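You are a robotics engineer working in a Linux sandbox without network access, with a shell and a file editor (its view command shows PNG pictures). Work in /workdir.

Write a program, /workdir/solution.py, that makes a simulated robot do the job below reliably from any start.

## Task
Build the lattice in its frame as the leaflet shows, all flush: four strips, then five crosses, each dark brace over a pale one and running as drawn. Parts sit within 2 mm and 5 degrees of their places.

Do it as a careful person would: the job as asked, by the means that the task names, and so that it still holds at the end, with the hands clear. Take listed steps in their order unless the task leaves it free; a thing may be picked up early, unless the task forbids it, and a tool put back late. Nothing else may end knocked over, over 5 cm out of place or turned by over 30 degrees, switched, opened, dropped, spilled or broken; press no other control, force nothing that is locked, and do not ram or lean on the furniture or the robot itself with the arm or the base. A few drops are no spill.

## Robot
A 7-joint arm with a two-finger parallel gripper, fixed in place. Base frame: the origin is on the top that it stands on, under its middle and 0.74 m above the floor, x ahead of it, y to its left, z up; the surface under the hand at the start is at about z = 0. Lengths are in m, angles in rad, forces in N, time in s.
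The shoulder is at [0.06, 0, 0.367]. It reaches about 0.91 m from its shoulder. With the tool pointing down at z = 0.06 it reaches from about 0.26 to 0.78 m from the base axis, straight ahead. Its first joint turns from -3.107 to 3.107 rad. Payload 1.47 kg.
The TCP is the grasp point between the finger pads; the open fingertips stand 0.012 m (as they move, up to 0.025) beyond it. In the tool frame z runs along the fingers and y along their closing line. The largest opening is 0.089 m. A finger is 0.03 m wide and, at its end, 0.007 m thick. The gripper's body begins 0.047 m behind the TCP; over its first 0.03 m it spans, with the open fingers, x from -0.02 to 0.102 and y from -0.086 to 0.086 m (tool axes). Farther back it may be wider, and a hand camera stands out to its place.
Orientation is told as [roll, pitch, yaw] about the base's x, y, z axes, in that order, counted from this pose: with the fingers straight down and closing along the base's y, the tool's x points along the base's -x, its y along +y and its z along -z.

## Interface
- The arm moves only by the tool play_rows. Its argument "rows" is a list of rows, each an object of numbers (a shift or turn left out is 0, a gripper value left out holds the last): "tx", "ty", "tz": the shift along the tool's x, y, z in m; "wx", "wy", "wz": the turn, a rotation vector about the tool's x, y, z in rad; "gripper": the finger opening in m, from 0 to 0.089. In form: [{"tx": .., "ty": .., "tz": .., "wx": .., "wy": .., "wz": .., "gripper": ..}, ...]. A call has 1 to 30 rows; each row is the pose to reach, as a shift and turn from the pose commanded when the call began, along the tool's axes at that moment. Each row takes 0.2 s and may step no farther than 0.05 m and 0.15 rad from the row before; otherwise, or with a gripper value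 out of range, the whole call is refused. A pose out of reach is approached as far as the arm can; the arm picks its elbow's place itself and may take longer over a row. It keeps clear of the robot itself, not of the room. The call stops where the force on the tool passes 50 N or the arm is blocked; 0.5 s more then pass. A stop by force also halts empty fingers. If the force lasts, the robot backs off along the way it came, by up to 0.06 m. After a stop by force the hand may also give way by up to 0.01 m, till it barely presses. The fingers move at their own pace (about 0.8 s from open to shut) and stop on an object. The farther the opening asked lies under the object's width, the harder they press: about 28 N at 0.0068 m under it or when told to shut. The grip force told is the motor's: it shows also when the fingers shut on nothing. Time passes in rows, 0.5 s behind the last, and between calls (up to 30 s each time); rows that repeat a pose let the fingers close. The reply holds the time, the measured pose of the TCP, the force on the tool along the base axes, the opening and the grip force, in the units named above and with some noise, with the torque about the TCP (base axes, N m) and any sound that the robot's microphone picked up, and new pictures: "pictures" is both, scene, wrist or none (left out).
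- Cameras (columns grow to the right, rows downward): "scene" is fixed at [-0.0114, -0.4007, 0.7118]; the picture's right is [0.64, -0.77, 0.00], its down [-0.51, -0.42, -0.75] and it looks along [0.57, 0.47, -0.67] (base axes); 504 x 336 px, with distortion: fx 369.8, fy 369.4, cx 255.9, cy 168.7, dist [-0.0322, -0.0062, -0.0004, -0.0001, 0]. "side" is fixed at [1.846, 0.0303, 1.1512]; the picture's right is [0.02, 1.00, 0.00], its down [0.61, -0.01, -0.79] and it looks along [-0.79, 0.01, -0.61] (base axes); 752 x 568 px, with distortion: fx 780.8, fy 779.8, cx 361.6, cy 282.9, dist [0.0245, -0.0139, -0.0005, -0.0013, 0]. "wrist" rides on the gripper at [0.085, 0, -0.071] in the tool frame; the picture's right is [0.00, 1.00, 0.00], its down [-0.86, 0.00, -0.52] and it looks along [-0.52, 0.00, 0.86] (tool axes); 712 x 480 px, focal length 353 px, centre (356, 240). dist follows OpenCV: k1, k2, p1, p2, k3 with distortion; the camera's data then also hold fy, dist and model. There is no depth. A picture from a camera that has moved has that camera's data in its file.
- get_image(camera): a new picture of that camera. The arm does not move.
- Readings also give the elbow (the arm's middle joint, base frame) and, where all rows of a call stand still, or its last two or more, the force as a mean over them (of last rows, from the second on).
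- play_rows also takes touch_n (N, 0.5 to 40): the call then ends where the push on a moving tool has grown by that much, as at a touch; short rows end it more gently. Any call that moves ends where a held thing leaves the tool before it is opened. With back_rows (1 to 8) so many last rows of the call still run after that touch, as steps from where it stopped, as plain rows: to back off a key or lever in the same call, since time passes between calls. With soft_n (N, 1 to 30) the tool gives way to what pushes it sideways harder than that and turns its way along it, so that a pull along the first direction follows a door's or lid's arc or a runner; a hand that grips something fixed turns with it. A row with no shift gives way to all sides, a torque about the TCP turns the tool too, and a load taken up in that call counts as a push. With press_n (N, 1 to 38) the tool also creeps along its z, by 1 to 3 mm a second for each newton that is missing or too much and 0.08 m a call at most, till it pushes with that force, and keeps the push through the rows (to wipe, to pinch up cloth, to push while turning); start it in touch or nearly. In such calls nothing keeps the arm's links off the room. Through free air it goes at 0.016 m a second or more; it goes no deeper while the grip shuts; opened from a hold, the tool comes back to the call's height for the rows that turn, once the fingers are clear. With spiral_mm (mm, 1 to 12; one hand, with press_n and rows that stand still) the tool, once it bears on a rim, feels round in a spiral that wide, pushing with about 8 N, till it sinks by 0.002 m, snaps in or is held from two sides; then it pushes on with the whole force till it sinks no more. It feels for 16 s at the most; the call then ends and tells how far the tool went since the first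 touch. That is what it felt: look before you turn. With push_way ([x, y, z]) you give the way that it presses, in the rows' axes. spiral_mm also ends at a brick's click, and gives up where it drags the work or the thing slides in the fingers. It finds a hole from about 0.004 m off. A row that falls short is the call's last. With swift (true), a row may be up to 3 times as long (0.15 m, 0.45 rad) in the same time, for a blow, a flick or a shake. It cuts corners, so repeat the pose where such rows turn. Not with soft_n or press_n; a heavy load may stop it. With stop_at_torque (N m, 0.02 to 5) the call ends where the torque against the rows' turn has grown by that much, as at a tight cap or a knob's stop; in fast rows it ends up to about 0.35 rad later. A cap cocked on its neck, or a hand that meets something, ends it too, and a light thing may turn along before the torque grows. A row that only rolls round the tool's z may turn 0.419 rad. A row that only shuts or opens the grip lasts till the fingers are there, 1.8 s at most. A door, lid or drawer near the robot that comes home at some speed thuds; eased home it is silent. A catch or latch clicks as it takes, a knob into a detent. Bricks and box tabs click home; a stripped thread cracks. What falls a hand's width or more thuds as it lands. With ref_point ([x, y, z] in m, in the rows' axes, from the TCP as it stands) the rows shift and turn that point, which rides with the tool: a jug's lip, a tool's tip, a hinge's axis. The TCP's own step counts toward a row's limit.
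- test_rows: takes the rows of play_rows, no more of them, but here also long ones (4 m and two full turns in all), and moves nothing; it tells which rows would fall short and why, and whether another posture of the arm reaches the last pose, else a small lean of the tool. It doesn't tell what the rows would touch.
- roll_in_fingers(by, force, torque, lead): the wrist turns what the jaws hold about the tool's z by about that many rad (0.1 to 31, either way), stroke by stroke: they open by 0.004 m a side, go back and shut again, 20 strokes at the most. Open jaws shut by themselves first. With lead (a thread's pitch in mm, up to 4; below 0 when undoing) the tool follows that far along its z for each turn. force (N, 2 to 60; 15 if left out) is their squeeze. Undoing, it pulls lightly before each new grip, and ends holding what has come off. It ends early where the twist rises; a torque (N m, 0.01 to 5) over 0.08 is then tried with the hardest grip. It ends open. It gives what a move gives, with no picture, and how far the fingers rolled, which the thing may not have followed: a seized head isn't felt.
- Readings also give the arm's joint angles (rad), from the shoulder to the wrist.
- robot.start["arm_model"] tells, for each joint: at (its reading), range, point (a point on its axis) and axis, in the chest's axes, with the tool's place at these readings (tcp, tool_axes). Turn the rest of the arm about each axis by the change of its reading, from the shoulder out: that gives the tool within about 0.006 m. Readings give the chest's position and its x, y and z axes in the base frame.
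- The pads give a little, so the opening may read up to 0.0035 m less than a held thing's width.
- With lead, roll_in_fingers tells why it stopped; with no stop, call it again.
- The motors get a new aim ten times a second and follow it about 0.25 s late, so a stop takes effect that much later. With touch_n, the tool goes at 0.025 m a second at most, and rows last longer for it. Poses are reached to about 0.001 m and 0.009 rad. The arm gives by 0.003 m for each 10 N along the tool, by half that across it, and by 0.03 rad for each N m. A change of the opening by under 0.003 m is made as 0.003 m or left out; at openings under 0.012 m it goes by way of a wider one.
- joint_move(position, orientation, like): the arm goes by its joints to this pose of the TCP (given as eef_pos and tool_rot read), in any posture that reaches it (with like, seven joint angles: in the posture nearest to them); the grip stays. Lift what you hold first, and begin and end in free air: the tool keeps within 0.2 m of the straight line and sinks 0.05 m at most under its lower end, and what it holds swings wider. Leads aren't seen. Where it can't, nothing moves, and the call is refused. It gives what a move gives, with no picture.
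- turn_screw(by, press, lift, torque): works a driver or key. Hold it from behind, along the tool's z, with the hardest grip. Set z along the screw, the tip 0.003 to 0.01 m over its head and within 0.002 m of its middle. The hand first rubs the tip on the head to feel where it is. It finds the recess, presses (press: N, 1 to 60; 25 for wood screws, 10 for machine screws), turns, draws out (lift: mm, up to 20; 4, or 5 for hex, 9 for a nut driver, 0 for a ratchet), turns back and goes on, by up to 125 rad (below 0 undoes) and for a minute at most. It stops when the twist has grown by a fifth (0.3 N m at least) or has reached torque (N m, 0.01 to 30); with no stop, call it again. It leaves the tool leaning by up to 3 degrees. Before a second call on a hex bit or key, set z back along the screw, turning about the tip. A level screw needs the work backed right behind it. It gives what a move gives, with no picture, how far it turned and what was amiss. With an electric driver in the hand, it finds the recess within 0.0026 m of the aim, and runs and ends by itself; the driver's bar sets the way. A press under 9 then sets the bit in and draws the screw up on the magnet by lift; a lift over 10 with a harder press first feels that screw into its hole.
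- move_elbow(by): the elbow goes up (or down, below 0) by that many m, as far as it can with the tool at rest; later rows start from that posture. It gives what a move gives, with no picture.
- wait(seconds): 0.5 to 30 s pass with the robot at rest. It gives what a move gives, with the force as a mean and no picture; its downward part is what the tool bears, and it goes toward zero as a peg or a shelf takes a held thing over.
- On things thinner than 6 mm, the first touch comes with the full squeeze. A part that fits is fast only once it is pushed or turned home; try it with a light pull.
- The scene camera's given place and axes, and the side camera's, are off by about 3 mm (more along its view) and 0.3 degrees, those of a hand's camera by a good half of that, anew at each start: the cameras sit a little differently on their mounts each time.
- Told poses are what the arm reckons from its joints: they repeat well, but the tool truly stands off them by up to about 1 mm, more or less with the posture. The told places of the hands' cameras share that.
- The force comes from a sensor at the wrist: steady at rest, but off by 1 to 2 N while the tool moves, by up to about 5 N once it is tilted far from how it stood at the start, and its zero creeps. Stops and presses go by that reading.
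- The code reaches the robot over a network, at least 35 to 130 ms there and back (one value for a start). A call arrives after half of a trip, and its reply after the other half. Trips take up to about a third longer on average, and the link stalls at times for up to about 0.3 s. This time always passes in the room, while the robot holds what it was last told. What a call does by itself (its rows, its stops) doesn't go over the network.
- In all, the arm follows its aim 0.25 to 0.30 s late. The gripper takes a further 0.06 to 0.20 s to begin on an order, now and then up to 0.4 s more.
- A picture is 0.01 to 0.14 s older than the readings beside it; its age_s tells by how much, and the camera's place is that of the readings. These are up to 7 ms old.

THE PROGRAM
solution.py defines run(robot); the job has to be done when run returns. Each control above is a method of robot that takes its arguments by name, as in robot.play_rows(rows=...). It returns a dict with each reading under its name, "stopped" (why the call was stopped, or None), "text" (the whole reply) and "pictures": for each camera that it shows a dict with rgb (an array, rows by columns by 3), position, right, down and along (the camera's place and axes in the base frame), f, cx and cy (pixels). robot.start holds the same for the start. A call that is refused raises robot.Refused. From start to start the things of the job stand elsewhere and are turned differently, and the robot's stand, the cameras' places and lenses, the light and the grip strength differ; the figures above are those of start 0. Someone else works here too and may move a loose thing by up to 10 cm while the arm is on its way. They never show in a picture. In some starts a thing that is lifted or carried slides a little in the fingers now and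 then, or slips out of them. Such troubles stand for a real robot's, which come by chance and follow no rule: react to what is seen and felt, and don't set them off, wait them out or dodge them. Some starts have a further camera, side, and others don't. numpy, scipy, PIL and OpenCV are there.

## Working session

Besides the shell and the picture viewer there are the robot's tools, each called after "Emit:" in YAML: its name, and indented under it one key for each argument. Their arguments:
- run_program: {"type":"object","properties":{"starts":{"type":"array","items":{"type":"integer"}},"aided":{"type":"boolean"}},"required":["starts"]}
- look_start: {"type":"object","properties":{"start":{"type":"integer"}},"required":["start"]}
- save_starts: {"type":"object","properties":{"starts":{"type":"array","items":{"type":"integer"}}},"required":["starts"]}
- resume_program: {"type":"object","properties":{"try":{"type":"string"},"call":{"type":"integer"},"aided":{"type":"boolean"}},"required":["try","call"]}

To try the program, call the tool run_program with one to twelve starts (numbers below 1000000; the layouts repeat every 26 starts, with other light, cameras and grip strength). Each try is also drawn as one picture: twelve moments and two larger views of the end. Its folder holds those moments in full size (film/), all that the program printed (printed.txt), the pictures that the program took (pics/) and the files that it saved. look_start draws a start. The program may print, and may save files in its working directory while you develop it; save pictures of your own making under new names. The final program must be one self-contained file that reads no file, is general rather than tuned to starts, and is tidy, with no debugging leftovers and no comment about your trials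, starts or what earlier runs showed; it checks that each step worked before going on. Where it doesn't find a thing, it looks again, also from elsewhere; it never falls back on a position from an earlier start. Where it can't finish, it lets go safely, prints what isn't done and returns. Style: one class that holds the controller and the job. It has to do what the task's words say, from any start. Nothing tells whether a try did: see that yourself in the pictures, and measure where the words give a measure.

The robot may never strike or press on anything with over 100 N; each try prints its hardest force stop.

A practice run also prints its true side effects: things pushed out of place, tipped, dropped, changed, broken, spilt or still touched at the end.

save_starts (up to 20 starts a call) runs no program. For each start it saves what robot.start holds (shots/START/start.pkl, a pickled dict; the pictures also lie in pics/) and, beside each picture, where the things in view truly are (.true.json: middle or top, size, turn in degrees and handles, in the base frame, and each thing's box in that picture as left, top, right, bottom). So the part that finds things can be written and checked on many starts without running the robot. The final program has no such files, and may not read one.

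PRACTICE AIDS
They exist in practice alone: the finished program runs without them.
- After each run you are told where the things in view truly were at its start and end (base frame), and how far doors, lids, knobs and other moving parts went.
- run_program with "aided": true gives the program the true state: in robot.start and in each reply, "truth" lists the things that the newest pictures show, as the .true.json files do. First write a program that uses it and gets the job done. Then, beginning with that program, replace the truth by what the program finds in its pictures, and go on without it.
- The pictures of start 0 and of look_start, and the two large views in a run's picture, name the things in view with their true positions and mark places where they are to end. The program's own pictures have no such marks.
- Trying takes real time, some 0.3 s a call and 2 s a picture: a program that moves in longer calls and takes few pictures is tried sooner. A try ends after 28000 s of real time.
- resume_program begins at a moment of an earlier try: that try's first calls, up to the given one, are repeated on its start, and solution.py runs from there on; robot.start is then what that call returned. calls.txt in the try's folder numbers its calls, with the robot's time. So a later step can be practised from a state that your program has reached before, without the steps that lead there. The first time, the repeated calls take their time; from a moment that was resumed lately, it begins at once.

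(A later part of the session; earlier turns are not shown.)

```bash
cd /workdir && ls && wc -l src/* && cat build.py && cat exp.py
```

```text
base.py
build.py
col.py
exp.py
geo.py
kin.py
leaf.py
meas.py
meas2.py
mkbase.py
mont.py
o1.py
o2.py
o3.py
o4.py
o5.py
o6.py
o7.py
o8.py
o9.py
oc.py
off.py
op.py
pics
reach.py
rec.py
runs
shots
solution.py
src
start0
t.py
tab.py
v
x
  137 src/a_head.py
  203 src/b_motion.py
  202 src/c_vision.py
  184 src/d_survey.py
  193 src/e_job.py
  311 src/f_stray.py
   58 src/g_run.py
 1288 total
import glob,sys
src=open('src/a_head.py').read()+'class LatticeJob:\n'+''.join(open(f).read() for f in sorted(glob.glob('src/[b-y]_*.py')))
if len(sys.argv)>1: src=''.join(l for l in src.splitlines(True) if not l.rstrip().endswith('#D'))
compile(src,'s','exec'); open('solution.py','w').write(src); print(len(src.splitlines()),'lines')
import sys,subprocess
subprocess.run(['python3','build.py'])
s=open('solution.py').read().replace('LatticeJob(robot).run()','Exp(robot).run()')+'\n\n'+open(sys.argv[1]).read()
compile(s,'s','exec'); open('solution.py','w').write(s)
```

```bash
cd /workdir && cat src/a_head* src/b_motion*
```

```text
"""Builds the door lattice in its frame: four strips, then five crosses of a pale and a dark brace.

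Poses are 4 x 4 matrices in the base frame. The frame's pose lies in the middle of its top, with x
along the long strips. A part's pose lies in the middle of its upper edge, with x along its length.
"""
from itertools import product

import cv2
import numpy as np
from scipy.ndimage import gaussian_filter1d
from scipy.optimize import least_squares
from scipy.spatial.transform import Rotation

MM = 1e-3
DEG = np.pi / 180

# Frame, parts, racks and leaflet.
FRAME_TOP, BOARD_TOP = 32 * MM, 12 * MM
FRAME_INNER, FRAME_OUTER, BOARD_HALF = 90 * MM, 108 * MM, 128 * MM
RIM_MIDDLE = (FRAME_INNER + FRAME_OUTER) / 2
CLEAT_TOP, CLEAT_HALF = 23 * MM, (41 * MM, 8 * MM)
STRIP_OFFSET, CELL_PITCH, NOTCH_HALF = 31 * MM, 62 * MM, 3.95 * MM
THICKNESS, HEIGHT = 6 * MM, 20 * MM
HALF_LENGTH = {'long': 99.5 * MM, 'short': 94.5 * MM, 'pale': 38.5 * MM, 'dark': 38.5 * MM}
STRIPS = ('long', 'short')
NOTCHES = {'long': (-STRIP_OFFSET, STRIP_OFFSET), 'short': (-STRIP_OFFSET, STRIP_OFFSET), 'pale': (0,), 'dark': (0,)}
NOTCHED_ON_TOP = ('long', 'pale')
END_PLAY = 0.55 * MM
NAMES = {'long': 'long strip', 'short': 'short strip', 'pale': 'pale brace', 'dark': 'dark brace'}
RACK_TOP, RACKED_TOP, RACK_PITCH = 14 * MM, 28 * MM, 34 * MM
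RACK_HALF = {'strips': (75 * MM, 70 * MM), 'braces': (95 * MM, 87 * MM)}
RACK_PLACES = {
    'strips': [(kind, 0.0, row * RACK_PITCH)
               for kind, row in (('long', 1.5), ('long', 0.5), ('short', -0.5), ('short', -1.5))],
    'braces': [(kind, x, row * RACK_PITCH)
               for kind, x in (('pale', -55 * MM), ('dark', 55 * MM)) for row in range(-2, 3)],
}
SHEET_HALF, SHEET_LEAN, LEAFLET_TOP, LEAFLET_DEPTH = 0.21, 30 * DEG, 0.267, 0.195
PLAN_CENTRE, PLAN_SCALE = (0.1255, 0.0665), 0.404

# Robot.
SHOULDER = np.array([0.06, 0.0, 0.367])
HAND_DOWN = np.diag([1.0, -1.0, -1.0, 1.0])
READING_ZERO = np.diag([-1.0, 1.0, -1.0])
FINGER_HALF, FINGER_TIP, WIDE_TIP, WIDE_OPEN = 15 * MM, 24.5 * MM, 12 * MM, 0.089
CAMERA_SEAT = (0.085, 0.0, -0.071)
PINCH_OPEN = 15 * MM
FINGER_SHAPE = (((1.2, 1.5), (9, 1.5), (9, -45), (1.2, -45)), ((3, -15), (15.5, -15), (15.5, -50), (3, -50)),
                ((5, -40), (15, -40), (36, -64), (12, -66)))  # mm out from the pad, mm beyond the tip
HAND_BALLS = MM * np.array([  # x, y, z and radius, in the tool frame
    (0, 0, 5, 22), (0, 50, -30, 30), (0, -50, -30, 30), (0, 25, -75, 42), (0, -25, -75, 42), (92, 0, -85, 32),
    (-25, 0, -105, 42), (0, 0, -150, 50), (0, 0, -200, 50), (0, 0, -250, 55)])
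PLATE_CENTRE, PLATE_HALF = np.array([0.005, 0.04, 0.05]), np.array([0.135, 0.17, 0.05])
AIM_SCATTER = np.array([0.8 * MM] * 3 + [0.006] * 3)
SIDE_STIFFNESS = 6.7 / MM
TRAVEL_HEIGHT, HIGH = 0.1, 0.36
YARD_GAP = 28 * MM  # from the board's edge to where a part is put down

# Colour steps that lead into a lit top face, and into a dark or shaded face.
INTO_LIGHT = np.array([[0.8, 0.2, 0.0], [0.0, 0.0, 0.0]])
INTO_SHADE = np.array([[0.0, -1.0, 0.0], [1.0, -1.0, 0.0]])
BOARD_COLOUR = np.array([140.0, 185.0, 152.0])


def material_of(kind):
    return 'dark' if kind == 'dark' else 'wood'


def pose(x=0.0, y=0.0, z=0.0, yaw=0.0, pitch=0.0, roll=0.0):
    out = np.eye(4)
    out[:3, :3] = Rotation.from_euler('xyz', [roll, pitch, yaw]).as_matrix()
    out[:3, 3] = x, y, z
    return out


def twist(step):
    """The pose of a shift and a rotation vector."""
    out = np.eye(4)
    out[:3, :3] = Rotation.from_rotvec(step[3:6]).as_matrix()
    out[:3, 3] = step[:3]
    return out


def offset(origin, other):
    """Shift and rotation vector from one pose to another, in the axes of the first."""
    step = about(origin, other)
    return np.r_[step[:3, 3], Rotation.from_matrix(step[:3, :3]).as_rotvec()]


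def carry(frame, points):
    return np.asarray(points) @ frame[:3, :3].T + frame[:3, 3]


def yaw_of(frame):
    return np.arctan2(frame[1, 0], frame[0, 0])


def wrap(angle):
    return (angle + np.pi) % (2 * np.pi) - np.pi


def about(origin, other):
    """A pose in the axes of another."""
    return np.linalg.inv(origin) @ other


def ramp(value, low, high):
    return np.clip((value - low) / (high - low), 0, 1)


def grid(xs, ys, zs):
    return np.stack(np.meshgrid(xs, ys, zs, indexing='ij'), -1).reshape(-1, 3)


def square(half, count, z=0.0):
    """Points round a rectangle."""
    a, b = np.broadcast_to(half, 2)
    t = np.linspace(-1, 1, count)
    return np.vstack([grid(a * t, [-b, b], z), grid([-a, a], b * t[1:-1], z)])


def outline(corners, spacing):
    """Points on a chain of edges that has its face on the left, each with its outward normal."""
    rows = []
    for a, b in zip(np.array(corners[:-1]), np.array(corners[1:])):
        length = np.linalg.norm(b - a)
        along = (b - a) / length
        rim = min(0.3 * length, 2.5 * MM)
        for s in np.linspace(rim, length - rim, max(3, int(length / spacing))):
            rows.append([*(a + s * along), 0, along[1], -along[0], 0])
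    return np.array(rows)


def turned(edges, frame):
    return np.c_[carry(frame, edges[:, :3]), edges[:, 3:] @ frame[:3, :3].T]


    """The controller and the job. A step that fails raises RuntimeError."""

    def __init__(self, robot):
        self.robot = robot
        self.mount = np.eye(4)              # the wrist camera's true seat, from its told one
        self.gain = np.ones(3, np.float32)  # its colour balance
        self.tip = FINGER_TIP               # how far the shut fingers reach beyond the TCP
        self.jaw = np.eye(4)                # the middle between the pads, in the tool frame
        self.frame = self.leaflet = self.plan = None
        self.first_views = []               # the bench before anything was moved
        self.racks = {}
        self.taken = set()                  # the racks' places that are empty
        self.done = []                      # the parts that are set in, with their places in the frame
        self.held = None                    # the held part's pose in the tool frame
        self.kind, self.by_ends = None, False
        self.stray = None                   # where the part in work last was, once it is out of its rack
        self.random = np.random.default_rng(0)
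        self.read(robot.start)
        self.aim = self.tool
        self.n = 0  #D
        np.set_printoptions(precision=2, suppress=True, linewidth=200)  #D

    def say(self, *a):  #D
        print('[%d %.0fs]' % (self.n, self.reply['time_s']), *a)  #D
  #D
    def dump(self, tag):  #D
        views, traces, gaps, x = self.dbg  #D
        im = np.clip(views[0]['rgb'][:, :, ::-1], 0, 255).astype(np.uint8).copy()  #D
        for h, g in zip(traces[0][1], gaps):  #D
            cv2.circle(im, tuple(np.round(h).astype(int)), 1, (255, 0, 0) if abs(g) < .8 else (0, 0, 255), -1)  #D
        for t in self.reply.get('truth', []) if tag == 'held' else []:  #D
            if t['name'].startswith(self.kind) and np.linalg.norm(np.array(t['centre']) - self.tool[:3, 3]) < 0.055 and t['centre'][2] > .03: self.say('   TRUE', (np.array(t['centre']) - carry(self.tool @ self.held, [0, 0, -0.01])) @ (self.tool @ self.held)[:3, :3] * 1e3, t['tilt'], t['foot_top_z'])  #D
        cv2.imwrite('d%03d_%s.jpg' % (self.n, tag), im)  #D
  #D
    # ------------------------------------------------------------------ moving

    def read(self, reply):
        self.reply = reply
        self.tool = pose(*reply['eef_pos'], *reply['tool_rot'][::-1])
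        self.tool[:3, :3] = self.tool[:3, :3] @ READING_ZERO
        self.opening = reply['gripper_width']
        self.force = np.array(reply.get('mean force', reply['ft_force']), float)

    def command(self, control, goal, **arguments):
        """Calls a control that moves the arm and watches the held part. Returns whether the goal was reached."""
        try:
            self.read(control(**arguments))
        except self.robot.Refused as refusal:
            raise RuntimeError(f'a move was refused: {refusal}') from refusal
        self.n += 1  #D
        reached = not self.reply['stopped'] and 'out of reach' not in self.reply['text']
        if not reached: self.say('stop', str(self.reply['stopped'])[:60], self.force, self.tool[:3, 3] * 1e3, [k for k in self.reply if 'reach' in k])  #D
        self.aim = goal if reached else self.tool
        if self.held is not None:
            self.stray = carry(self.tool, self.held[:3, 3])
            if self.opening < (0.07 if self.by_ends else 3 * MM) or 'left the tool' in str(self.reply['stopped']):
                self.held = None
                raise RuntimeError('it slipped out of the fingers')
        return reached

    def play(self, poses, grip=None, **options):
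        rows = [dict(zip(('tx', 'ty', 'tz', 'wx', 'wy', 'wz'), map(float, offset(self.aim, p)))) for p in poses]
        if grip is not None:
            rows[0]['gripper'] = float(grip)
        return self.command(self.robot.play_rows, poses[-1], rows=rows, **options)

    def jump(self, tool):
        """Goes to a pose by the joints, into the posture with the elbow up."""
        bearing, turn = self.wrist_turn(tool)
        angles = Rotation.from_matrix(tool[:3, :3] @ READING_ZERO).as_euler('xyz')
        self.command(self.robot.joint_move, tool, position=tool[:3, 3].tolist(), orientation=angles.tolist(),
                     like=[float(bearing), 0, 0, 2.1, 0, 1.1, float(turn)])

    @staticmethod
    def line(start, goal, step, turn=0.13):
        change = offset(start, goal)
        count = int(max(np.linalg.norm(change[:3]) / step, np.linalg.norm(change[3:]) / turn)) + 1
        return [start @ twist(change * k / count) for k in range(1, count + 1)]

    def follow(self, poses, grip=None, **options):
        return all(self.play(poses[k:k + 20], grip, **options) for k in range(0, len(poses), 20))

    def move(self, goal, step=0.03, grip=None, **options):
        return self.follow(self.line(self.aim, goal, step) + [goal] * 2, grip, **options)

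    def trim(self):
        """In free air, draws the aim toward the measured pose: stops leave the two apart."""
        error = offset(self.aim, self.tool)
        usual = np.clip(error, -AIM_SCATTER, AIM_SCATTER)
        self.aim = self.aim @ twist(np.where(abs(error) > 1.5 * AIM_SCATTER, error, error - 0.75 * usual))

        self.play([self.aim] * 4, opening)

    def rise(self, height, step=0.015):
        if self.aim[2, 3] < height - MM:
            self.move(pose(z=height - self.aim[2, 3]) @ self.aim, step)
            self.trim()

    def tip_at(self, opening):
        return self.tip - (FINGER_TIP - WIDE_TIP) * (opening / WIDE_OPEN) ** 2.5

    def fingers_down(self, spot):
        """The tool's pose with the tips of the shut fingers on a spot."""
        return spot @ HAND_DOWN @ pose(z=-self.tip) @ np.linalg.inv(self.jaw)

    @staticmethod
    def wrist_turn(tool):
        """The direction from the shoulder to the wrist, and about what the last joint reads."""
        wrist = tool[:3, 3] - 0.247 * tool[:3, 2] - SHOULDER
        bearing = np.arctan2(wrist[1], wrist[0])
        return bearing, wrap(bearing - yaw_of(tool))

    def margin(self, tool):
        """How far a pose is from the limits of the arm's reach and from the things that stand tall."""
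        axis = tool[:3, 2]
        knee = tool[:3, 3] - 0.247 * axis
        outward = (knee - SHOULDER) * [1, 1, 0]
        outward -= axis * (outward @ axis)
        wrist = knee - 0.076 * outward / np.linalg.norm(outward)
        stretch = np.linalg.norm(wrist - SHOULDER)
        centres, radii = np.vstack([carry(tool, HAND_BALLS[:, :3]), wrist]), np.r_[HAND_BALLS[:, 3], 0.06]
        if self.held is not None:
            ends = grid([-HALF_LENGTH[self.kind], HALF_LENGTH[self.kind]], 0, -HEIGHT / 2)
            centres, radii = np.vstack([centres, carry(tool @ self.held, ends)]), np.r_[radii, 0.01, 0.01]
        gaps = np.linalg.norm(np.maximum(abs(centres - PLATE_CENTRE) - PLATE_HALF, 0), axis=1)
        if self.leaflet is not None:
            x, y, z = carry(np.linalg.inv(self.leaflet), centres).T
            across = np.max([z * np.sin(SHEET_LEAN) - y * np.cos(SHEET_LEAN), z - LEAFLET_TOP, y - LEAFLET_DEPTH], axis=0)
            along = abs(x) - SHEET_HALF
            gaps = np.minimum(gaps, np.where(along > 0, np.hypot(along, np.maximum(across, 0)), across))
        return min(0.634 - stretch, stretch - 0.168, (gaps - radii).min() - 0.005, 0.1 * (2.45 - abs(self.wrist_turn(tool)[1])))

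    def ease(self, tool):
        """How well the arm can come down on a pose: over 0.5 if it can at all."""
        room = min(self.margin(tool), self.margin(pose(z=0.04) @ tool))
        return min(room, 0) + 0.1 * min(room, 0.02) - 1e-4 * abs(self.wrist_turn(tool)[1]) + (room > 0)

    def either_way(self, place, grip):
        """The place as it is or turned end for end, whichever suits the arm in this grip."""
        return max((place, place @ pose(yaw=np.pi)), key=lambda way: self.ease(way @ grip))

    def sweep(self, start, goal):
        """Poses along a straight line, with the hand turning the way that the last joint allows."""
        yaws = [np.subtract(*self.wrist_turn(end)) for end in (start, goal)]
        leans = [pose(yaw=-yaw) @ pose(*-end[:3, 3]) @ end for yaw, end in zip(yaws, (start, goal))]
        shift, lean = goal[:3, 3] - start[:3, 3], offset(*leans)
        count = int(max(np.linalg.norm(shift) / 0.035, (abs(yaws[1] - yaws[0]) + np.linalg.norm(lean)) / 0.13)) + 1
        return [pose(*start[:3, 3] + shift * s, yaws[0] + (yaws[1] - yaws[0]) * s) @ leans[0] @ twist(lean * s)
                for s in np.arange(1, count + 1) / count]

    def travel(self, goal, grip=None):
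        """Goes to a pose above the things on the bench, by the lowest way that is clear."""
        if abs(self.reply['joint angles'][2]) > 0.6 and self.aim[2, 3] > TRAVEL_HEIGHT - 0.02:
            self.command(self.robot.move_elbow, self.aim, by=0.1)
        routes = []
        for height in (TRAVEL_HEIGHT, 0.2, HIGH):
            ends = [pose(z=max(0, height - end[2, 3])) @ end for end in (self.aim, goal)]
            hubs = [pose(*self.frame[:2, 3] - end[:2, 3]) @ end for end in ends]
            for stops in (ends, [ends[0], *hubs, ends[1]]):
                stops = [self.aim, *stops, goal]
                routes.append([p for a, b in zip(stops, stops[1:]) for p in self.sweep(a, b)])
        allowed = min(0, self.margin(self.aim), self.margin(goal)) - 3 * MM
        route = max(routes, key=lambda poses: min(allowed, *map(self.margin, poses)))
        if route is not routes[0]: self.say('route', [r is route for r in routes].index(True), min(map(self.margin, route)))  #D
        if not self.follow(route + [goal], grip):
            raise RuntimeError('the arm was stopped on its way')
        self.trim()

    def look(self):
        reply = self.robot.get_image(camera='wrist')
        self.n += 1  #D
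        self.reply = dict(self.reply, truth=reply.get('truth', []))  #D
        return self.make_view(reply['pictures']['wrist'], self.opening)

    def stations(self, point, height):
        """Poses from which the camera sees a point: each with the slopes of its line of sight and a cost."""
        options = []
        for z, turn, ahead, aside in product({height, max(height, 0.25), max(height, HIGH)}, np.arange(12) * np.pi / 6,
                                             (0.45, 0.25), (0, -0.35, 0.35)):
            drop = z - CAMERA_SEAT[2] - point[2]
            eye = pose(*point[:2], z, turn) @ pose(drop * ahead, drop * aside)
            tool = eye @ pose(-CAMERA_SEAT[0]) @ HAND_DOWN
            cost = 100 * max(0, 0.01 - self.margin(tool)) + 3 * (z - height) + 0.4 * abs(aside)
            options.append((tool, (eye[:2, 3] - point[:2]) / drop, cost))
        return options

    def look_at(self, point, height, yaw):
        """Takes a picture of a point from as near to this height and this side as the arm can get."""
        wanted = 0.45 * np.array([np.cos(yaw), np.sin(yaw)])
        self.travel(min(self.stations(point, height), key=lambda s: s[2] + np.linalg.norm(s[1] - wanted))[0], WIDE_OPEN)
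        return self.look()

    def look_round(self, point, height, count):
        """Takes pictures of a point from sides that lie as far apart as the arm's reach allows."""
        options, chosen, views = self.stations(point, height), [], []
        for _ in range(count):
            chosen.append(min(options, key=lambda s: s[2] - min((np.linalg.norm(s[1] - c[1]) for c in chosen), default=0)))
        for tool, _, _ in sorted(chosen, key=lambda s: self.wrist_turn(s[0])[1], reverse=bool(self.wrist_turn(self.aim)[1] > 0)):
            self.travel(tool, WIDE_OPEN)
            views.append(self.look())
        return views
```

```bash
cd /workdir && cat src/c_vision*
```

```text
    # ------------------------------------------------------------------ pictures

    def make_view(self, picture, opening=None):
        """A picture with its camera. One from the wrist gets a mask that leaves out the fingers."""
        camera = np.eye(4)
        camera[:3, :3] = Rotation.from_matrix(np.array([picture[k] for k in ('right', 'down', 'along')]).T).as_matrix()
        camera[:3, 3] = picture['position']
        view = dict(rgb=np.array(picture['rgb'], np.float32), told=camera, on_hand=opening is not None,
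                    focal=np.array([picture['f'], picture.get('fy', picture['f'])]),
                    centre=np.array([picture['cx'], picture['cy']]), dist=picture.get('dist'),
                    tool=self.tool, gain=self.gain, features={})
        view['free'] = np.pad(np.ones(np.array(view['rgb'].shape[:2]) - 4, np.uint8), 2)
        if view['on_hand']:
            view['rgb'] *= self.gain
            tip = self.tip_at(opening)
            for side in (-1, 1):
                for piece in FINGER_SHAPE:
                    corners = [(x, side * (opening / 2 + y * MM), tip + z * MM) for y, z in piece for x in (-0.017, 0.017)]
                    self.paint(view, view['free'], carry(self.tool, corners))
        return view

    def paint(self, view, layer, corners, value=0):
        """Fills a layer of a picture where it shows the convex body with these corners."""
        cv2.fillConvexPoly(layer, cv2.convexHull(np.round(self.project(view, corners)).astype(np.int32)), value)

    def camera(self, view):
        return view['told'] @ self.mount if view['on_hand'] else view['told']

    def project(self, view, points):
        camera = self.camera(view)
        local = (points - camera[:3, 3]) @ camera[:3, :3]
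        flat = np.clip(local[..., :2] / np.maximum(local[..., 2:], 1e-3), -2.5, 2.5)
        if view['dist'] is not None:
            radius2 = np.minimum((flat ** 2).sum(-1, keepdims=True), 1.5)
            flat = flat * (1 + view['dist'][0] * radius2 + view['dist'][1] * radius2 ** 2)
        return view['centre'] + view['focal'] * flat

    @staticmethod
    def pixels(image, where, method=cv2.INTER_LINEAR):
        where = np.asarray(where, np.float32)
        if where.ndim == 2:
            return cv2.remap(image, where[None], None, method)[0]
        return cv2.remap(image, where, None, method)

    def sample(self, view, points, image=None):
        """What a picture shows at these points, and which of them it shows at all."""
        where = self.project(view, points)
        seen = self.pixels(view['free'], where, cv2.INTER_NEAREST) > 0
        return self.pixels(view['rgb'] if image is None else image, where), seen

    @staticmethod
    def feature(view, name):
        """For each pixel, how much it looks like one of the materials, from 0 to 1."""
        if name not in view['features']:
            red, green, blue = cv2.split(cv2.GaussianBlur(view['rgb'], (0, 0), 0.7) + 4)
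            warm, cool = np.log(red / green), np.log(blue / green)
            view['features'][name] = {
                'warm': lambda: ramp(warm, -0.3, 0.4),
                'green': lambda: ramp(warm, -0.1, -0.18),
                'orange': lambda: ramp(warm, 0.1, 0.3),
                'wood': lambda: np.maximum(ramp(abs(warm - 0.02), 0.12, 0.07) * ramp(cool, -0.05, -0.11) * ramp(green, 45, 70),
                                           ramp(abs(warm - 0.02), 0.16, 0.11) * ramp(green, 203, 218)),
                'pale': lambda: LatticeJob.feature(view, 'wood') * ramp(green, 100, 210),
                'dark': lambda: ramp(green, 135, 110) * ramp(warm, 0.04, 0.12) * ramp(warm - cool, 0.85, 0.7),
                'paper': lambda: ramp(red, 140, 190) * ramp(abs(warm), 0.14, 0.08) * ramp(cool, -0.16, -0.1),
            }[name]().astype(np.float32)
        return view['features'][name]

    def search(self, views, marks, centre, span, yaws, step, plane=np.eye(4)):
        """The best place of a pattern round a centre, with its score.

        Marks are (material, points, weight); the points' z is their height over the plane.
        """
        pad = int(max(np.hypot(*points[:, :2].T).max() for _, points, _ in marks) / step) + 2
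        size = 2 * int(span / step) + 1
        axis = (np.arange(size + 2 * pad) - size // 2 - pad) * step
        maps, spots, weights, layers = {}, [], [], []
        for name, points, weight in marks:
            for point in points:
                key = name, round(point[2], 4)
                if key not in maps:
                    layer = carry(plane, grid(centre[0] + axis, centre[1] + axis, key[1])).reshape(len(axis), -1, 3)
                    values, seen = map(np.array, zip(*[self.sample(v, layer, self.feature(v, name)) for v in views]))
                    maps[key] = ((values * seen).sum(0) / np.maximum(seen.sum(0), 1)).astype(np.float32)
                spots.append(point)
                weights.append(weight / len(points))
                layers.append(maps[key])
        best = (-np.inf, None)
        for yaw in yaws:
            total = np.zeros((size, size), np.float32)
            cells = np.round(carry(pose(yaw=yaw), spots)[:, :2] / step).astype(int) + pad
            for (i, j), weight, layer in zip(cells, weights, layers):
                cv2.scaleAdd(layer[i:i + size, j:j + size], weight, total, total)
            i, j = np.unravel_index(total.argmax(), total.shape)
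            if total[i, j] > best[0]:
                best = (float(total[i, j]), pose(centre[0] + axis[pad + i], centre[1] + axis[pad + j], 0, yaw))
        return best

    def search_finely(self, views, marks, centre, span, yaws, step):
        _, rough = self.search(views, marks, centre, span, yaws, step)
        near = yaw_of(rough) + np.linspace(-1.5, 1.5, 13) * (yaws[1] - yaws[0])
        return self.search(views, marks, rough[:2, 3], 2.5 * step, near, step / 3)

    # ------------------------------------------------------------------ fitting edges

    @staticmethod
    def frame_edges():
        """The frame's upper edges, but for the slots and the stretches beside the cleats."""
        inner = [(FRAME_INNER, y) for y in (FRAME_INNER, 35 * MM, 27 * MM, -27 * MM, -35 * MM, -FRAME_INNER)]
        outer = [(FRAME_OUTER, y) for y in (-FRAME_OUTER, -45 * MM, 45 * MM, FRAME_OUTER)]
        ends = inner + outer
        side = np.vstack([outline(ends[k:k + 2], 4 * MM) for k in range(0, len(ends), 2)])
        return np.vstack([turned(side, pose(yaw=k * np.pi / 2)) for k in range(4)])

    @staticmethod
    def part_edges(kind):
        end, side, notch = HALF_LENGTH[kind], THICKNESS / 2, NOTCH_HALF
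        shoulder = end - 2.5 * MM
        if kind == 'long':
            inner, outer = STRIP_OFFSET - notch, STRIP_OFFSET + notch
            chains = [[(0, -side), (inner, -side), (inner, side), (0, side)],
                      [(outer, -side), (end, -side), (end, side), (outer, side), (outer, -side)]]
        elif kind == 'short':
            chains = [[(0, -side), (end, -side), (end, side), (0, side)]]
        else:
            root = 4.2 * MM if kind == 'pale' else 0
            chains = [[(root, -side), (shoulder, -side), (end, -0.5 * MM)], [(end, 0.5 * MM), (shoulder, side), (root, side)]]
            if root:
                chains.append([(root, side), (root, -side)])
        half = np.vstack([outline(chain, 3 * MM) for chain in chains])
        return np.vstack([half, turned(half, pose(yaw=np.pi))])

    def trace(self, view, edges, body, window, dark, with_foot):
        """Looks across the model's edges for the true ones.

        Returns the model points that were found, their pixels, their normals in the picture and
        whether each could have been seen.
        """
        placed = turned(edges, body)
        at = self.project(view, placed[:, :3])
        along = self.project(view, placed[:, :3] + 1e-4 * np.cross(body[:3, 2], placed[:, 3:])) - at
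        normal = np.c_[along[:, 1], -along[:, 0]] / np.maximum(np.linalg.norm(along, axis=1), 1e-9)[:, None]
        normal *= np.sign(((self.project(view, placed[:, :3] + 1e-4 * placed[:, 3:]) - at) * normal).sum(1))[:, None]
        foot = self.project(view, placed[:, :3] - HEIGHT * body[:3, 2])
        wall = ((foot - at) * normal).sum(1)
        bare, walled = wall < 0.4, wall > 4
        groups = [(edges[:, :3], at, bare, INTO_SHADE if dark else INTO_LIGHT), (edges[:, :3], at, walled, INTO_LIGHT)]
        if with_foot:
            groups.append((edges[:, :3] - [0, 0, HEIGHT], foot, walled & (abs(edges[:, 0]) > abs(edges[:, 0]).max() - 3 * MM), INTO_SHADE))
        steps = np.arange(-window - 2, window + 2.01, 0.25)
        found, expected = [], 0
        for points, start, use, keys in groups:
            use = use & (self.pixels(view['free'], start, cv2.INTER_NEAREST) > 0)
            if not use.any():
                continue
            expected += use.sum()
            points, start, across = points[use], start[use], normal[use]
            line = start[:, None] + across[:, None] * steps[:, None]
            beside = np.c_[-across[:, 1], across[:, 0]][:, None] * 0.8
            profile = sum(self.pixels(view['rgb'], line + k * beside, cv2.INTER_CUBIC) for k in (-1, 0, 1)) / 3
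            slope = np.linalg.norm(np.maximum(-4 * gaussian_filter1d(profile, 2.5, axis=1, order=1) @ keys.T, 0), axis=2)
            peak = slope[:, 8:-8].argmax(1) + 8
            rows = np.arange(len(peak))
            before, top, after = (slope[rows, peak + k] for k in (-1, 0, 1))
            shift = steps[peak] + 0.125 * (before - after) / np.minimum(before - 2 * top + after, -1e-6)
            hit = start + across * shift[:, None]
            good = (top > 4) & (top >= before) & (top >= after)
            for k in (-2, 2):
                good &= self.pixels(view['free'], hit + k * across * (k < 0 or not with_foot), cv2.INTER_NEAREST) > 0
            found.append(np.c_[points, hit, across][good])
        found = np.vstack(found) if found else np.zeros((0, 7))
        return found[:, :3], found[:, 3:5], found[:, 5:], expected

    def fit(self, views, edges, guess, spread, windows, dark=False, with_foot=False, calibrate=False):
        """Fits a body's pose to its edges, and with calibrate also the wrist camera's seat.

        Spread is how far the guess may be off in each of six ways. Returns the pose and the share
        of the edges that fit it.
        """
        spread = np.r_[spread, 0.4, [2.5 * MM] * 3 * calibrate, [5e-3] * 3 * calibrate]
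        state, traces = np.zeros(len(spread)), []

        def misfit(state):
            value = state * spread
            body = guess @ twist(value)
            if calibrate:
                self.mount = twist(value[7:])
            gaps = [((self.project(view, carry(body, points)) - hit) * normal).sum(1) + value[6]
                    for view, (points, hit, normal, _) in zip(views, traces)]
            return np.concatenate(gaps)

        def robust(state, scale):
            gaps = misfit(state) / scale
            return np.r_[np.sign(gaps) * np.sqrt(np.log1p(gaps ** 2)), state]

        for window in windows:
            traces = [self.trace(view, edges, guess @ twist(state * spread), window, dark, with_foot) for view in views]
            state = least_squares(robust, state, args=(max(0.4, window / 5),), diff_step=None, max_nfev=25).x
        share = (abs(misfit(state)) < 0.8).sum() / max(sum(t[3] for t in traces), 12)
        self.dbg = (views, traces, misfit(state), state * spread)  #D
        return guess @ twist(state * spread), share
```

```bash
cd /workdir && cat src/d_survey*
```

```text
    # ------------------------------------------------------------------ finding the things

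    def find_frame(self, views, centre, span):
        marks = [('warm', square(99 * MM, 12, FRAME_TOP), 1), ('warm', square(60 * MM, 6, FRAME_TOP), -0.6),
                 ('warm', square(120 * MM, 8, FRAME_TOP), -0.4)]
        score, frame = self.search_finely(views, marks, centre, span, np.arange(0, 90, 3) * DEG, 4 * MM)
        return frame @ pose(z=FRAME_TOP) if score > 0.5 else None

    def calibrate(self, views):
        """Fits the frame and the camera's seat together, and balances the colours on the board."""
        self.frame, share = self.fit(views, self.frame_edges(), self.frame, [3 * MM, 3 * MM, 0, 0, 0, 0.02],
                                     (10, 7, 4, 2, 2), calibrate=True)
        board = carry(self.frame, square(45 * MM, 7, BOARD_TOP - FRAME_TOP))
        gains = []
        for view in views:
            colours, seen = self.sample(view, board)
            if seen.sum() > 5:
                balance = (BOARD_COLOUR / np.median(colours[seen], axis=0)).astype(np.float32)
                view.update(rgb=view['rgb'] * balance, gain=view['gain'] * balance, features={})
                gains.append(view['gain'])
        self.gain = np.median(gains, axis=0)
        print('calibration', round(share, 2), offset(np.eye(4), self.mount) * 1e3, self.gain)  #D
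        return share > 0.7

    def sides(self):
        return [self.frame @ pose(yaw=k * np.pi / 2) for k in range(4)]

    def brightness(self, views, points):
        colours, seen = map(np.concatenate, zip(*[self.sample(view, points) for view in views]))
        return colours[seen, 0].mean() if seen.any() else np.nan

    def align_frame(self, views):
        """Turns the frame's x toward the deep slots, which take the long strips, and rightward on the leaflet."""
        backs = grid([-97.5 * MM, 97.5 * MM], [-STRIP_OFFSET, STRIP_OFFSET], 0)
        turns = self.sides()
        shade = [self.brightness(views, carry(turn, backs)) for turn in turns]
        print('slots', np.round(shade))  #D
        self.frame = max(turns[int(shade[1] < shade[0])::2], key=lambda turn: turn[:3, 0] @ self.leaflet[:3, 0])

    @staticmethod
    def plan_marks():
        ring, cells = 99 * MM * PLAN_SCALE, CELL_PITCH * PLAN_SCALE
        inside = np.array([(cells, 0, 0), (-cells, 0, 0), (0, cells, 0), (0, -cells, 0)])
        return [('orange', square(ring, 5), 1), ('orange', inside, -0.5), ('green', inside, 0.3),
                ('orange', square(1.5 * ring, 7), -0.5)]

    def find_leaflet(self, views):
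        """The leaflet's pose in the middle of its lower edge, with y pointing away from the reader."""
        sheet = pose(roll=np.pi / 2 - SHEET_LEAN)
        marks = [(name, carry(sheet, points + [*PLAN_CENTRE, 0]), weight) for name, points, weight in self.plan_marks()]
        heights = PLAN_CENTRE[1] + 99 * MM * PLAN_SCALE * np.array([-1.5, -0.5, 0.5, 1.5])
        margin = np.vstack([grid(np.linspace(-0.195, 0.195, 14), heights[0], 0), grid([-0.203, 0.195], heights, 0)])
        beside = grid([-0.225, 0.225], heights, 0)
        marks += [('paper', carry(sheet, margin), 0.6), ('paper', carry(sheet, beside), -0.3)]
        score, leaflet = self.search_finely(views, marks, self.frame[:2, 3], 0.42, np.arange(0, 360, 3) * DEG, 4.5 * MM)
        print('leaflet', round(score, 2), (leaflet @ pose(y=0.0965))[:2, 3], yaw_of(leaflet) / DEG)  #D
        return leaflet if score > 0.9 else None

    def read_plan(self, views):
        """The five crosses of the drawing from above: each cell's middle and the way its dark brace runs."""
        sheet = self.leaflet @ pose(roll=np.pi / 2 - SHEET_LEAN)
        cells = grid([-CELL_PITCH, 0, CELL_PITCH], [-CELL_PITCH, 0, CELL_PITCH], 0)
        arm = grid(np.r_[-26:-7:3, 8:27:3] * MM, 0, 0)
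        contrasts = []
        for view in views:
            if not self.sample(view, carry(sheet, square(0.04, 7) + [*PLAN_CENTRE, 0]))[1].all():
                continue
            marks = [('warm', square(half * MM * PLAN_SCALE, 10), weight)
                     for half, weight in ((94, 0.5), (104, 0.5), (84, -0.5), (114, -0.5))]
            score, drawing = self.search([view], marks, PLAN_CENTRE, 10 * MM, np.arange(-3, 4) * DEG, 0.5 * MM, sheet)
            shade = np.array([[min(self.sample(view, carry(sheet @ drawing, PLAN_SCALE * carry(
                pose(*cell, yaw=way) @ pose(y=aside), arm)))[0].mean() for aside in np.arange(-4, 5, 2) * MM)
                for way in (np.pi / 4, -np.pi / 4)] for cell in cells])
            print('plan', round(score, 2), np.round(shade[:, 1] - shade[:, 0]))  #D
            if score > 0.2:
                contrasts.append(shade[:, 1] - shade[:, 0])
        if not contrasts:
            return None
        contrast = np.mean(contrasts, axis=0)
        order = np.argsort(-abs(contrast))
        if abs(contrast[order[4]]) < max(15, 2 * abs(contrast[order[5]])):
            return None
        return [(cells[k], np.sign(contrast[k]) * np.pi / 4) for k in sorted(order[:5])]

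    def find_rack(self, views, name, centre, span, yaws):
        half = np.array(RACK_HALF[name])
        places = [place for place in RACK_PLACES[name] if place not in self.taken]
        rows = np.unique([y for _, _, y in RACK_PLACES[name]])
        lands = grid(np.linspace(-0.9, 0.9, 7) * half[0], np.r_[rows[0] - 0.013, rows[1:] - RACK_PITCH / 2, rows[-1] + 0.013], RACK_TOP)
        marks = [('green', lands, 1), ('green', square(half + 10 * MM, 9, RACK_TOP), -1)]
        if name == 'strips':
            marks.append(('dark', grid(np.linspace(-0.9, 0.9, 9) * half[0], rows, RACKED_TOP), -1.5))
        for kind, x, y in places:
            material = 'dark' if kind == 'dark' else 'pale'
            top = grid(x + np.linspace(-1, 1, 8) * (HALF_LENGTH[kind] - 3 * MM), y, RACKED_TOP)
            ends = grid(x + np.array([-1, 1]) * (HALF_LENGTH[kind] + 4 * MM), y, RACKED_TOP)
            around = np.vstack([top[1::2] + [0, 9 * MM, 0], top[::2] - [0, 9 * MM, 0], ends, ends])
            marks += [(material, top, 1 / len(places)), (material, around, -1 / len(places))]
        score, rack = self.search_finely(views, marks, centre, span, yaws, 3 * MM)
        print('rack', name, round(score, 2), rack[:2, 3], round(yaw_of(rack) / DEG - 90, 1))  #D
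        return rack if score > (0.9 if places else 0.6) else None

    def find_racks(self, views):
        for name in RACK_PLACES:
            if name not in self.racks:
                rack = self.find_rack(views, name, self.frame[:2, 3], 0.42, np.arange(0, 360, 3) * DEG)
                if rack is not None:
                    self.racks[name] = self.notched_side(views, rack) if name == 'strips' else rack

    def notched_side(self, views, rack):
        """The strip rack's pose, turned so that the strips with their notches up are the long ones."""
        def notch_depth(turn):
            spots = [grid([-x, x], [0.5 * RACK_PITCH, 1.5 * RACK_PITCH], RACKED_TOP) for x in (STRIP_OFFSET, 0.05)]
            return self.brightness(views, carry(turn, spots[1])) - self.brightness(views, carry(turn, spots[0]))
        print('notches', notch_depth(rack), notch_depth(rack @ pose(yaw=np.pi)))  #D
        return max([rack, rack @ pose(yaw=np.pi)], key=notch_depth)

    def overview(self, spread=0.0):
        """Four pictures of the bench from high above the frame, or from that far round it."""
        x, y = self.frame[:2, 3]
        turns = np.arctan2(y, x - SHOULDER[0]) + np.array([-135, -45, 45, 135]) * DEG
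        views = []
        for turn in turns[::-1] if self.wrist_turn(self.aim)[1] < 0 else turns:
            tools = [pose(x, y, HIGH, turn) @ pose(-share * spread) @ HAND_DOWN for share in (1, 0.5, 0)]
            self.travel(max(tools, key=lambda tool: min(self.margin(tool), 0.01)), WIDE_OPEN)
            views.append(self.look())
        return views

    def search_frame(self):
        """Finds the frame in the first pictures or, failing that, by looking about."""
        views = [self.make_view(picture, self.opening if name == 'wrist' else None)
                 for name, picture in self.robot.start['pictures'].items() if name != 'side']
        self.rise(0.38)
        for bearing in np.array([0, 0, 50, -50, 100, -100]) * DEG:
            frame = self.find_frame(views, (0.3, 0), 0.7)
            if frame is not None:
                return frame
            self.jump(pose(z=0.45, yaw=bearing) @ pose(0.5, yaw=np.pi / 2 * (-1) ** len(views)) @ HAND_DOWN)
            views = [self.look()]
        raise LookupError('the frame was not found')

    def survey(self):
        """Finds the frame, the leaflet and the racks, reads the plan and measures the fingers."""
        self.frame = self.search_frame()
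        x, y = self.frame[:2, 3]
        bearing = np.arctan2(y, x - SHOULDER[0])
        self.jump(pose(x, y, 0.38, bearing - 135 * DEG) @ HAND_DOWN)
        views = []
        for spread in (0, 0.1, -0.08):
            views += self.overview(spread)
            frame = self.find_frame(views, (x, y), 0.06)
            if frame is not None:
                self.frame = frame
                self.calibrate(views)
                self.leaflet = self.find_leaflet(views)
                self.find_racks(views)
                if self.leaflet is not None and len(self.racks) == len(RACK_PLACES):
                    break
        else:
            raise LookupError('the frame, the leaflet and the racks were not all found')
        self.first_views = views[:]
        for height, turn, aside in ((0.2, 90, 0.07), (0.2, 0, -0.07), (0.2, -90, 0.07), (0.13, -45, -0.05), (0.13, 45, 0.05)):
            tool = pose(*self.frame[:2, 3], height, bearing + turn * DEG) @ HAND_DOWN
            self.travel(max((tool @ pose(y=aside), tool @ pose(y=-aside), tool), key=lambda t: min(self.margin(t), 0.01)))
            views.append(self.look())
        self.calibrate(views)
        self.align_frame(views)
        self.mark_strays(self.first_views)
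        self.plan = self.study_leaflet()
        self.say('frame', self.frame[:2, 3] * 1e3, yaw_of(self.frame) / DEG, 'plan', [int(a / DEG) for c, a in self.plan])  #D
        tool = self.fingers_down(np.eye(4))
        self.tip += self.press(max((self.either_way(side @ pose(y=RIM_MIDDLE), tool) for side in self.sides()),
                                   key=lambda spot: self.ease(spot @ tool)))

    def study_leaflet(self):
        for height, turn in ((0.2, 0), (0.25, 0.5), (0.25, -0.5), (0.3, 0)):
            drawing = carry(self.leaflet @ pose(roll=np.pi / 2 - SHEET_LEAN), [*PLAN_CENTRE, 0])
            plan = self.read_plan([self.look_at(drawing, height, yaw_of(self.leaflet) - np.pi / 2 + turn)])
            if plan is not None:
                return plan
            leaflet = self.find_leaflet(self.overview())
            self.leaflet = self.leaflet if leaflet is None else leaflet
        raise LookupError('the leaflet could not be read')
```

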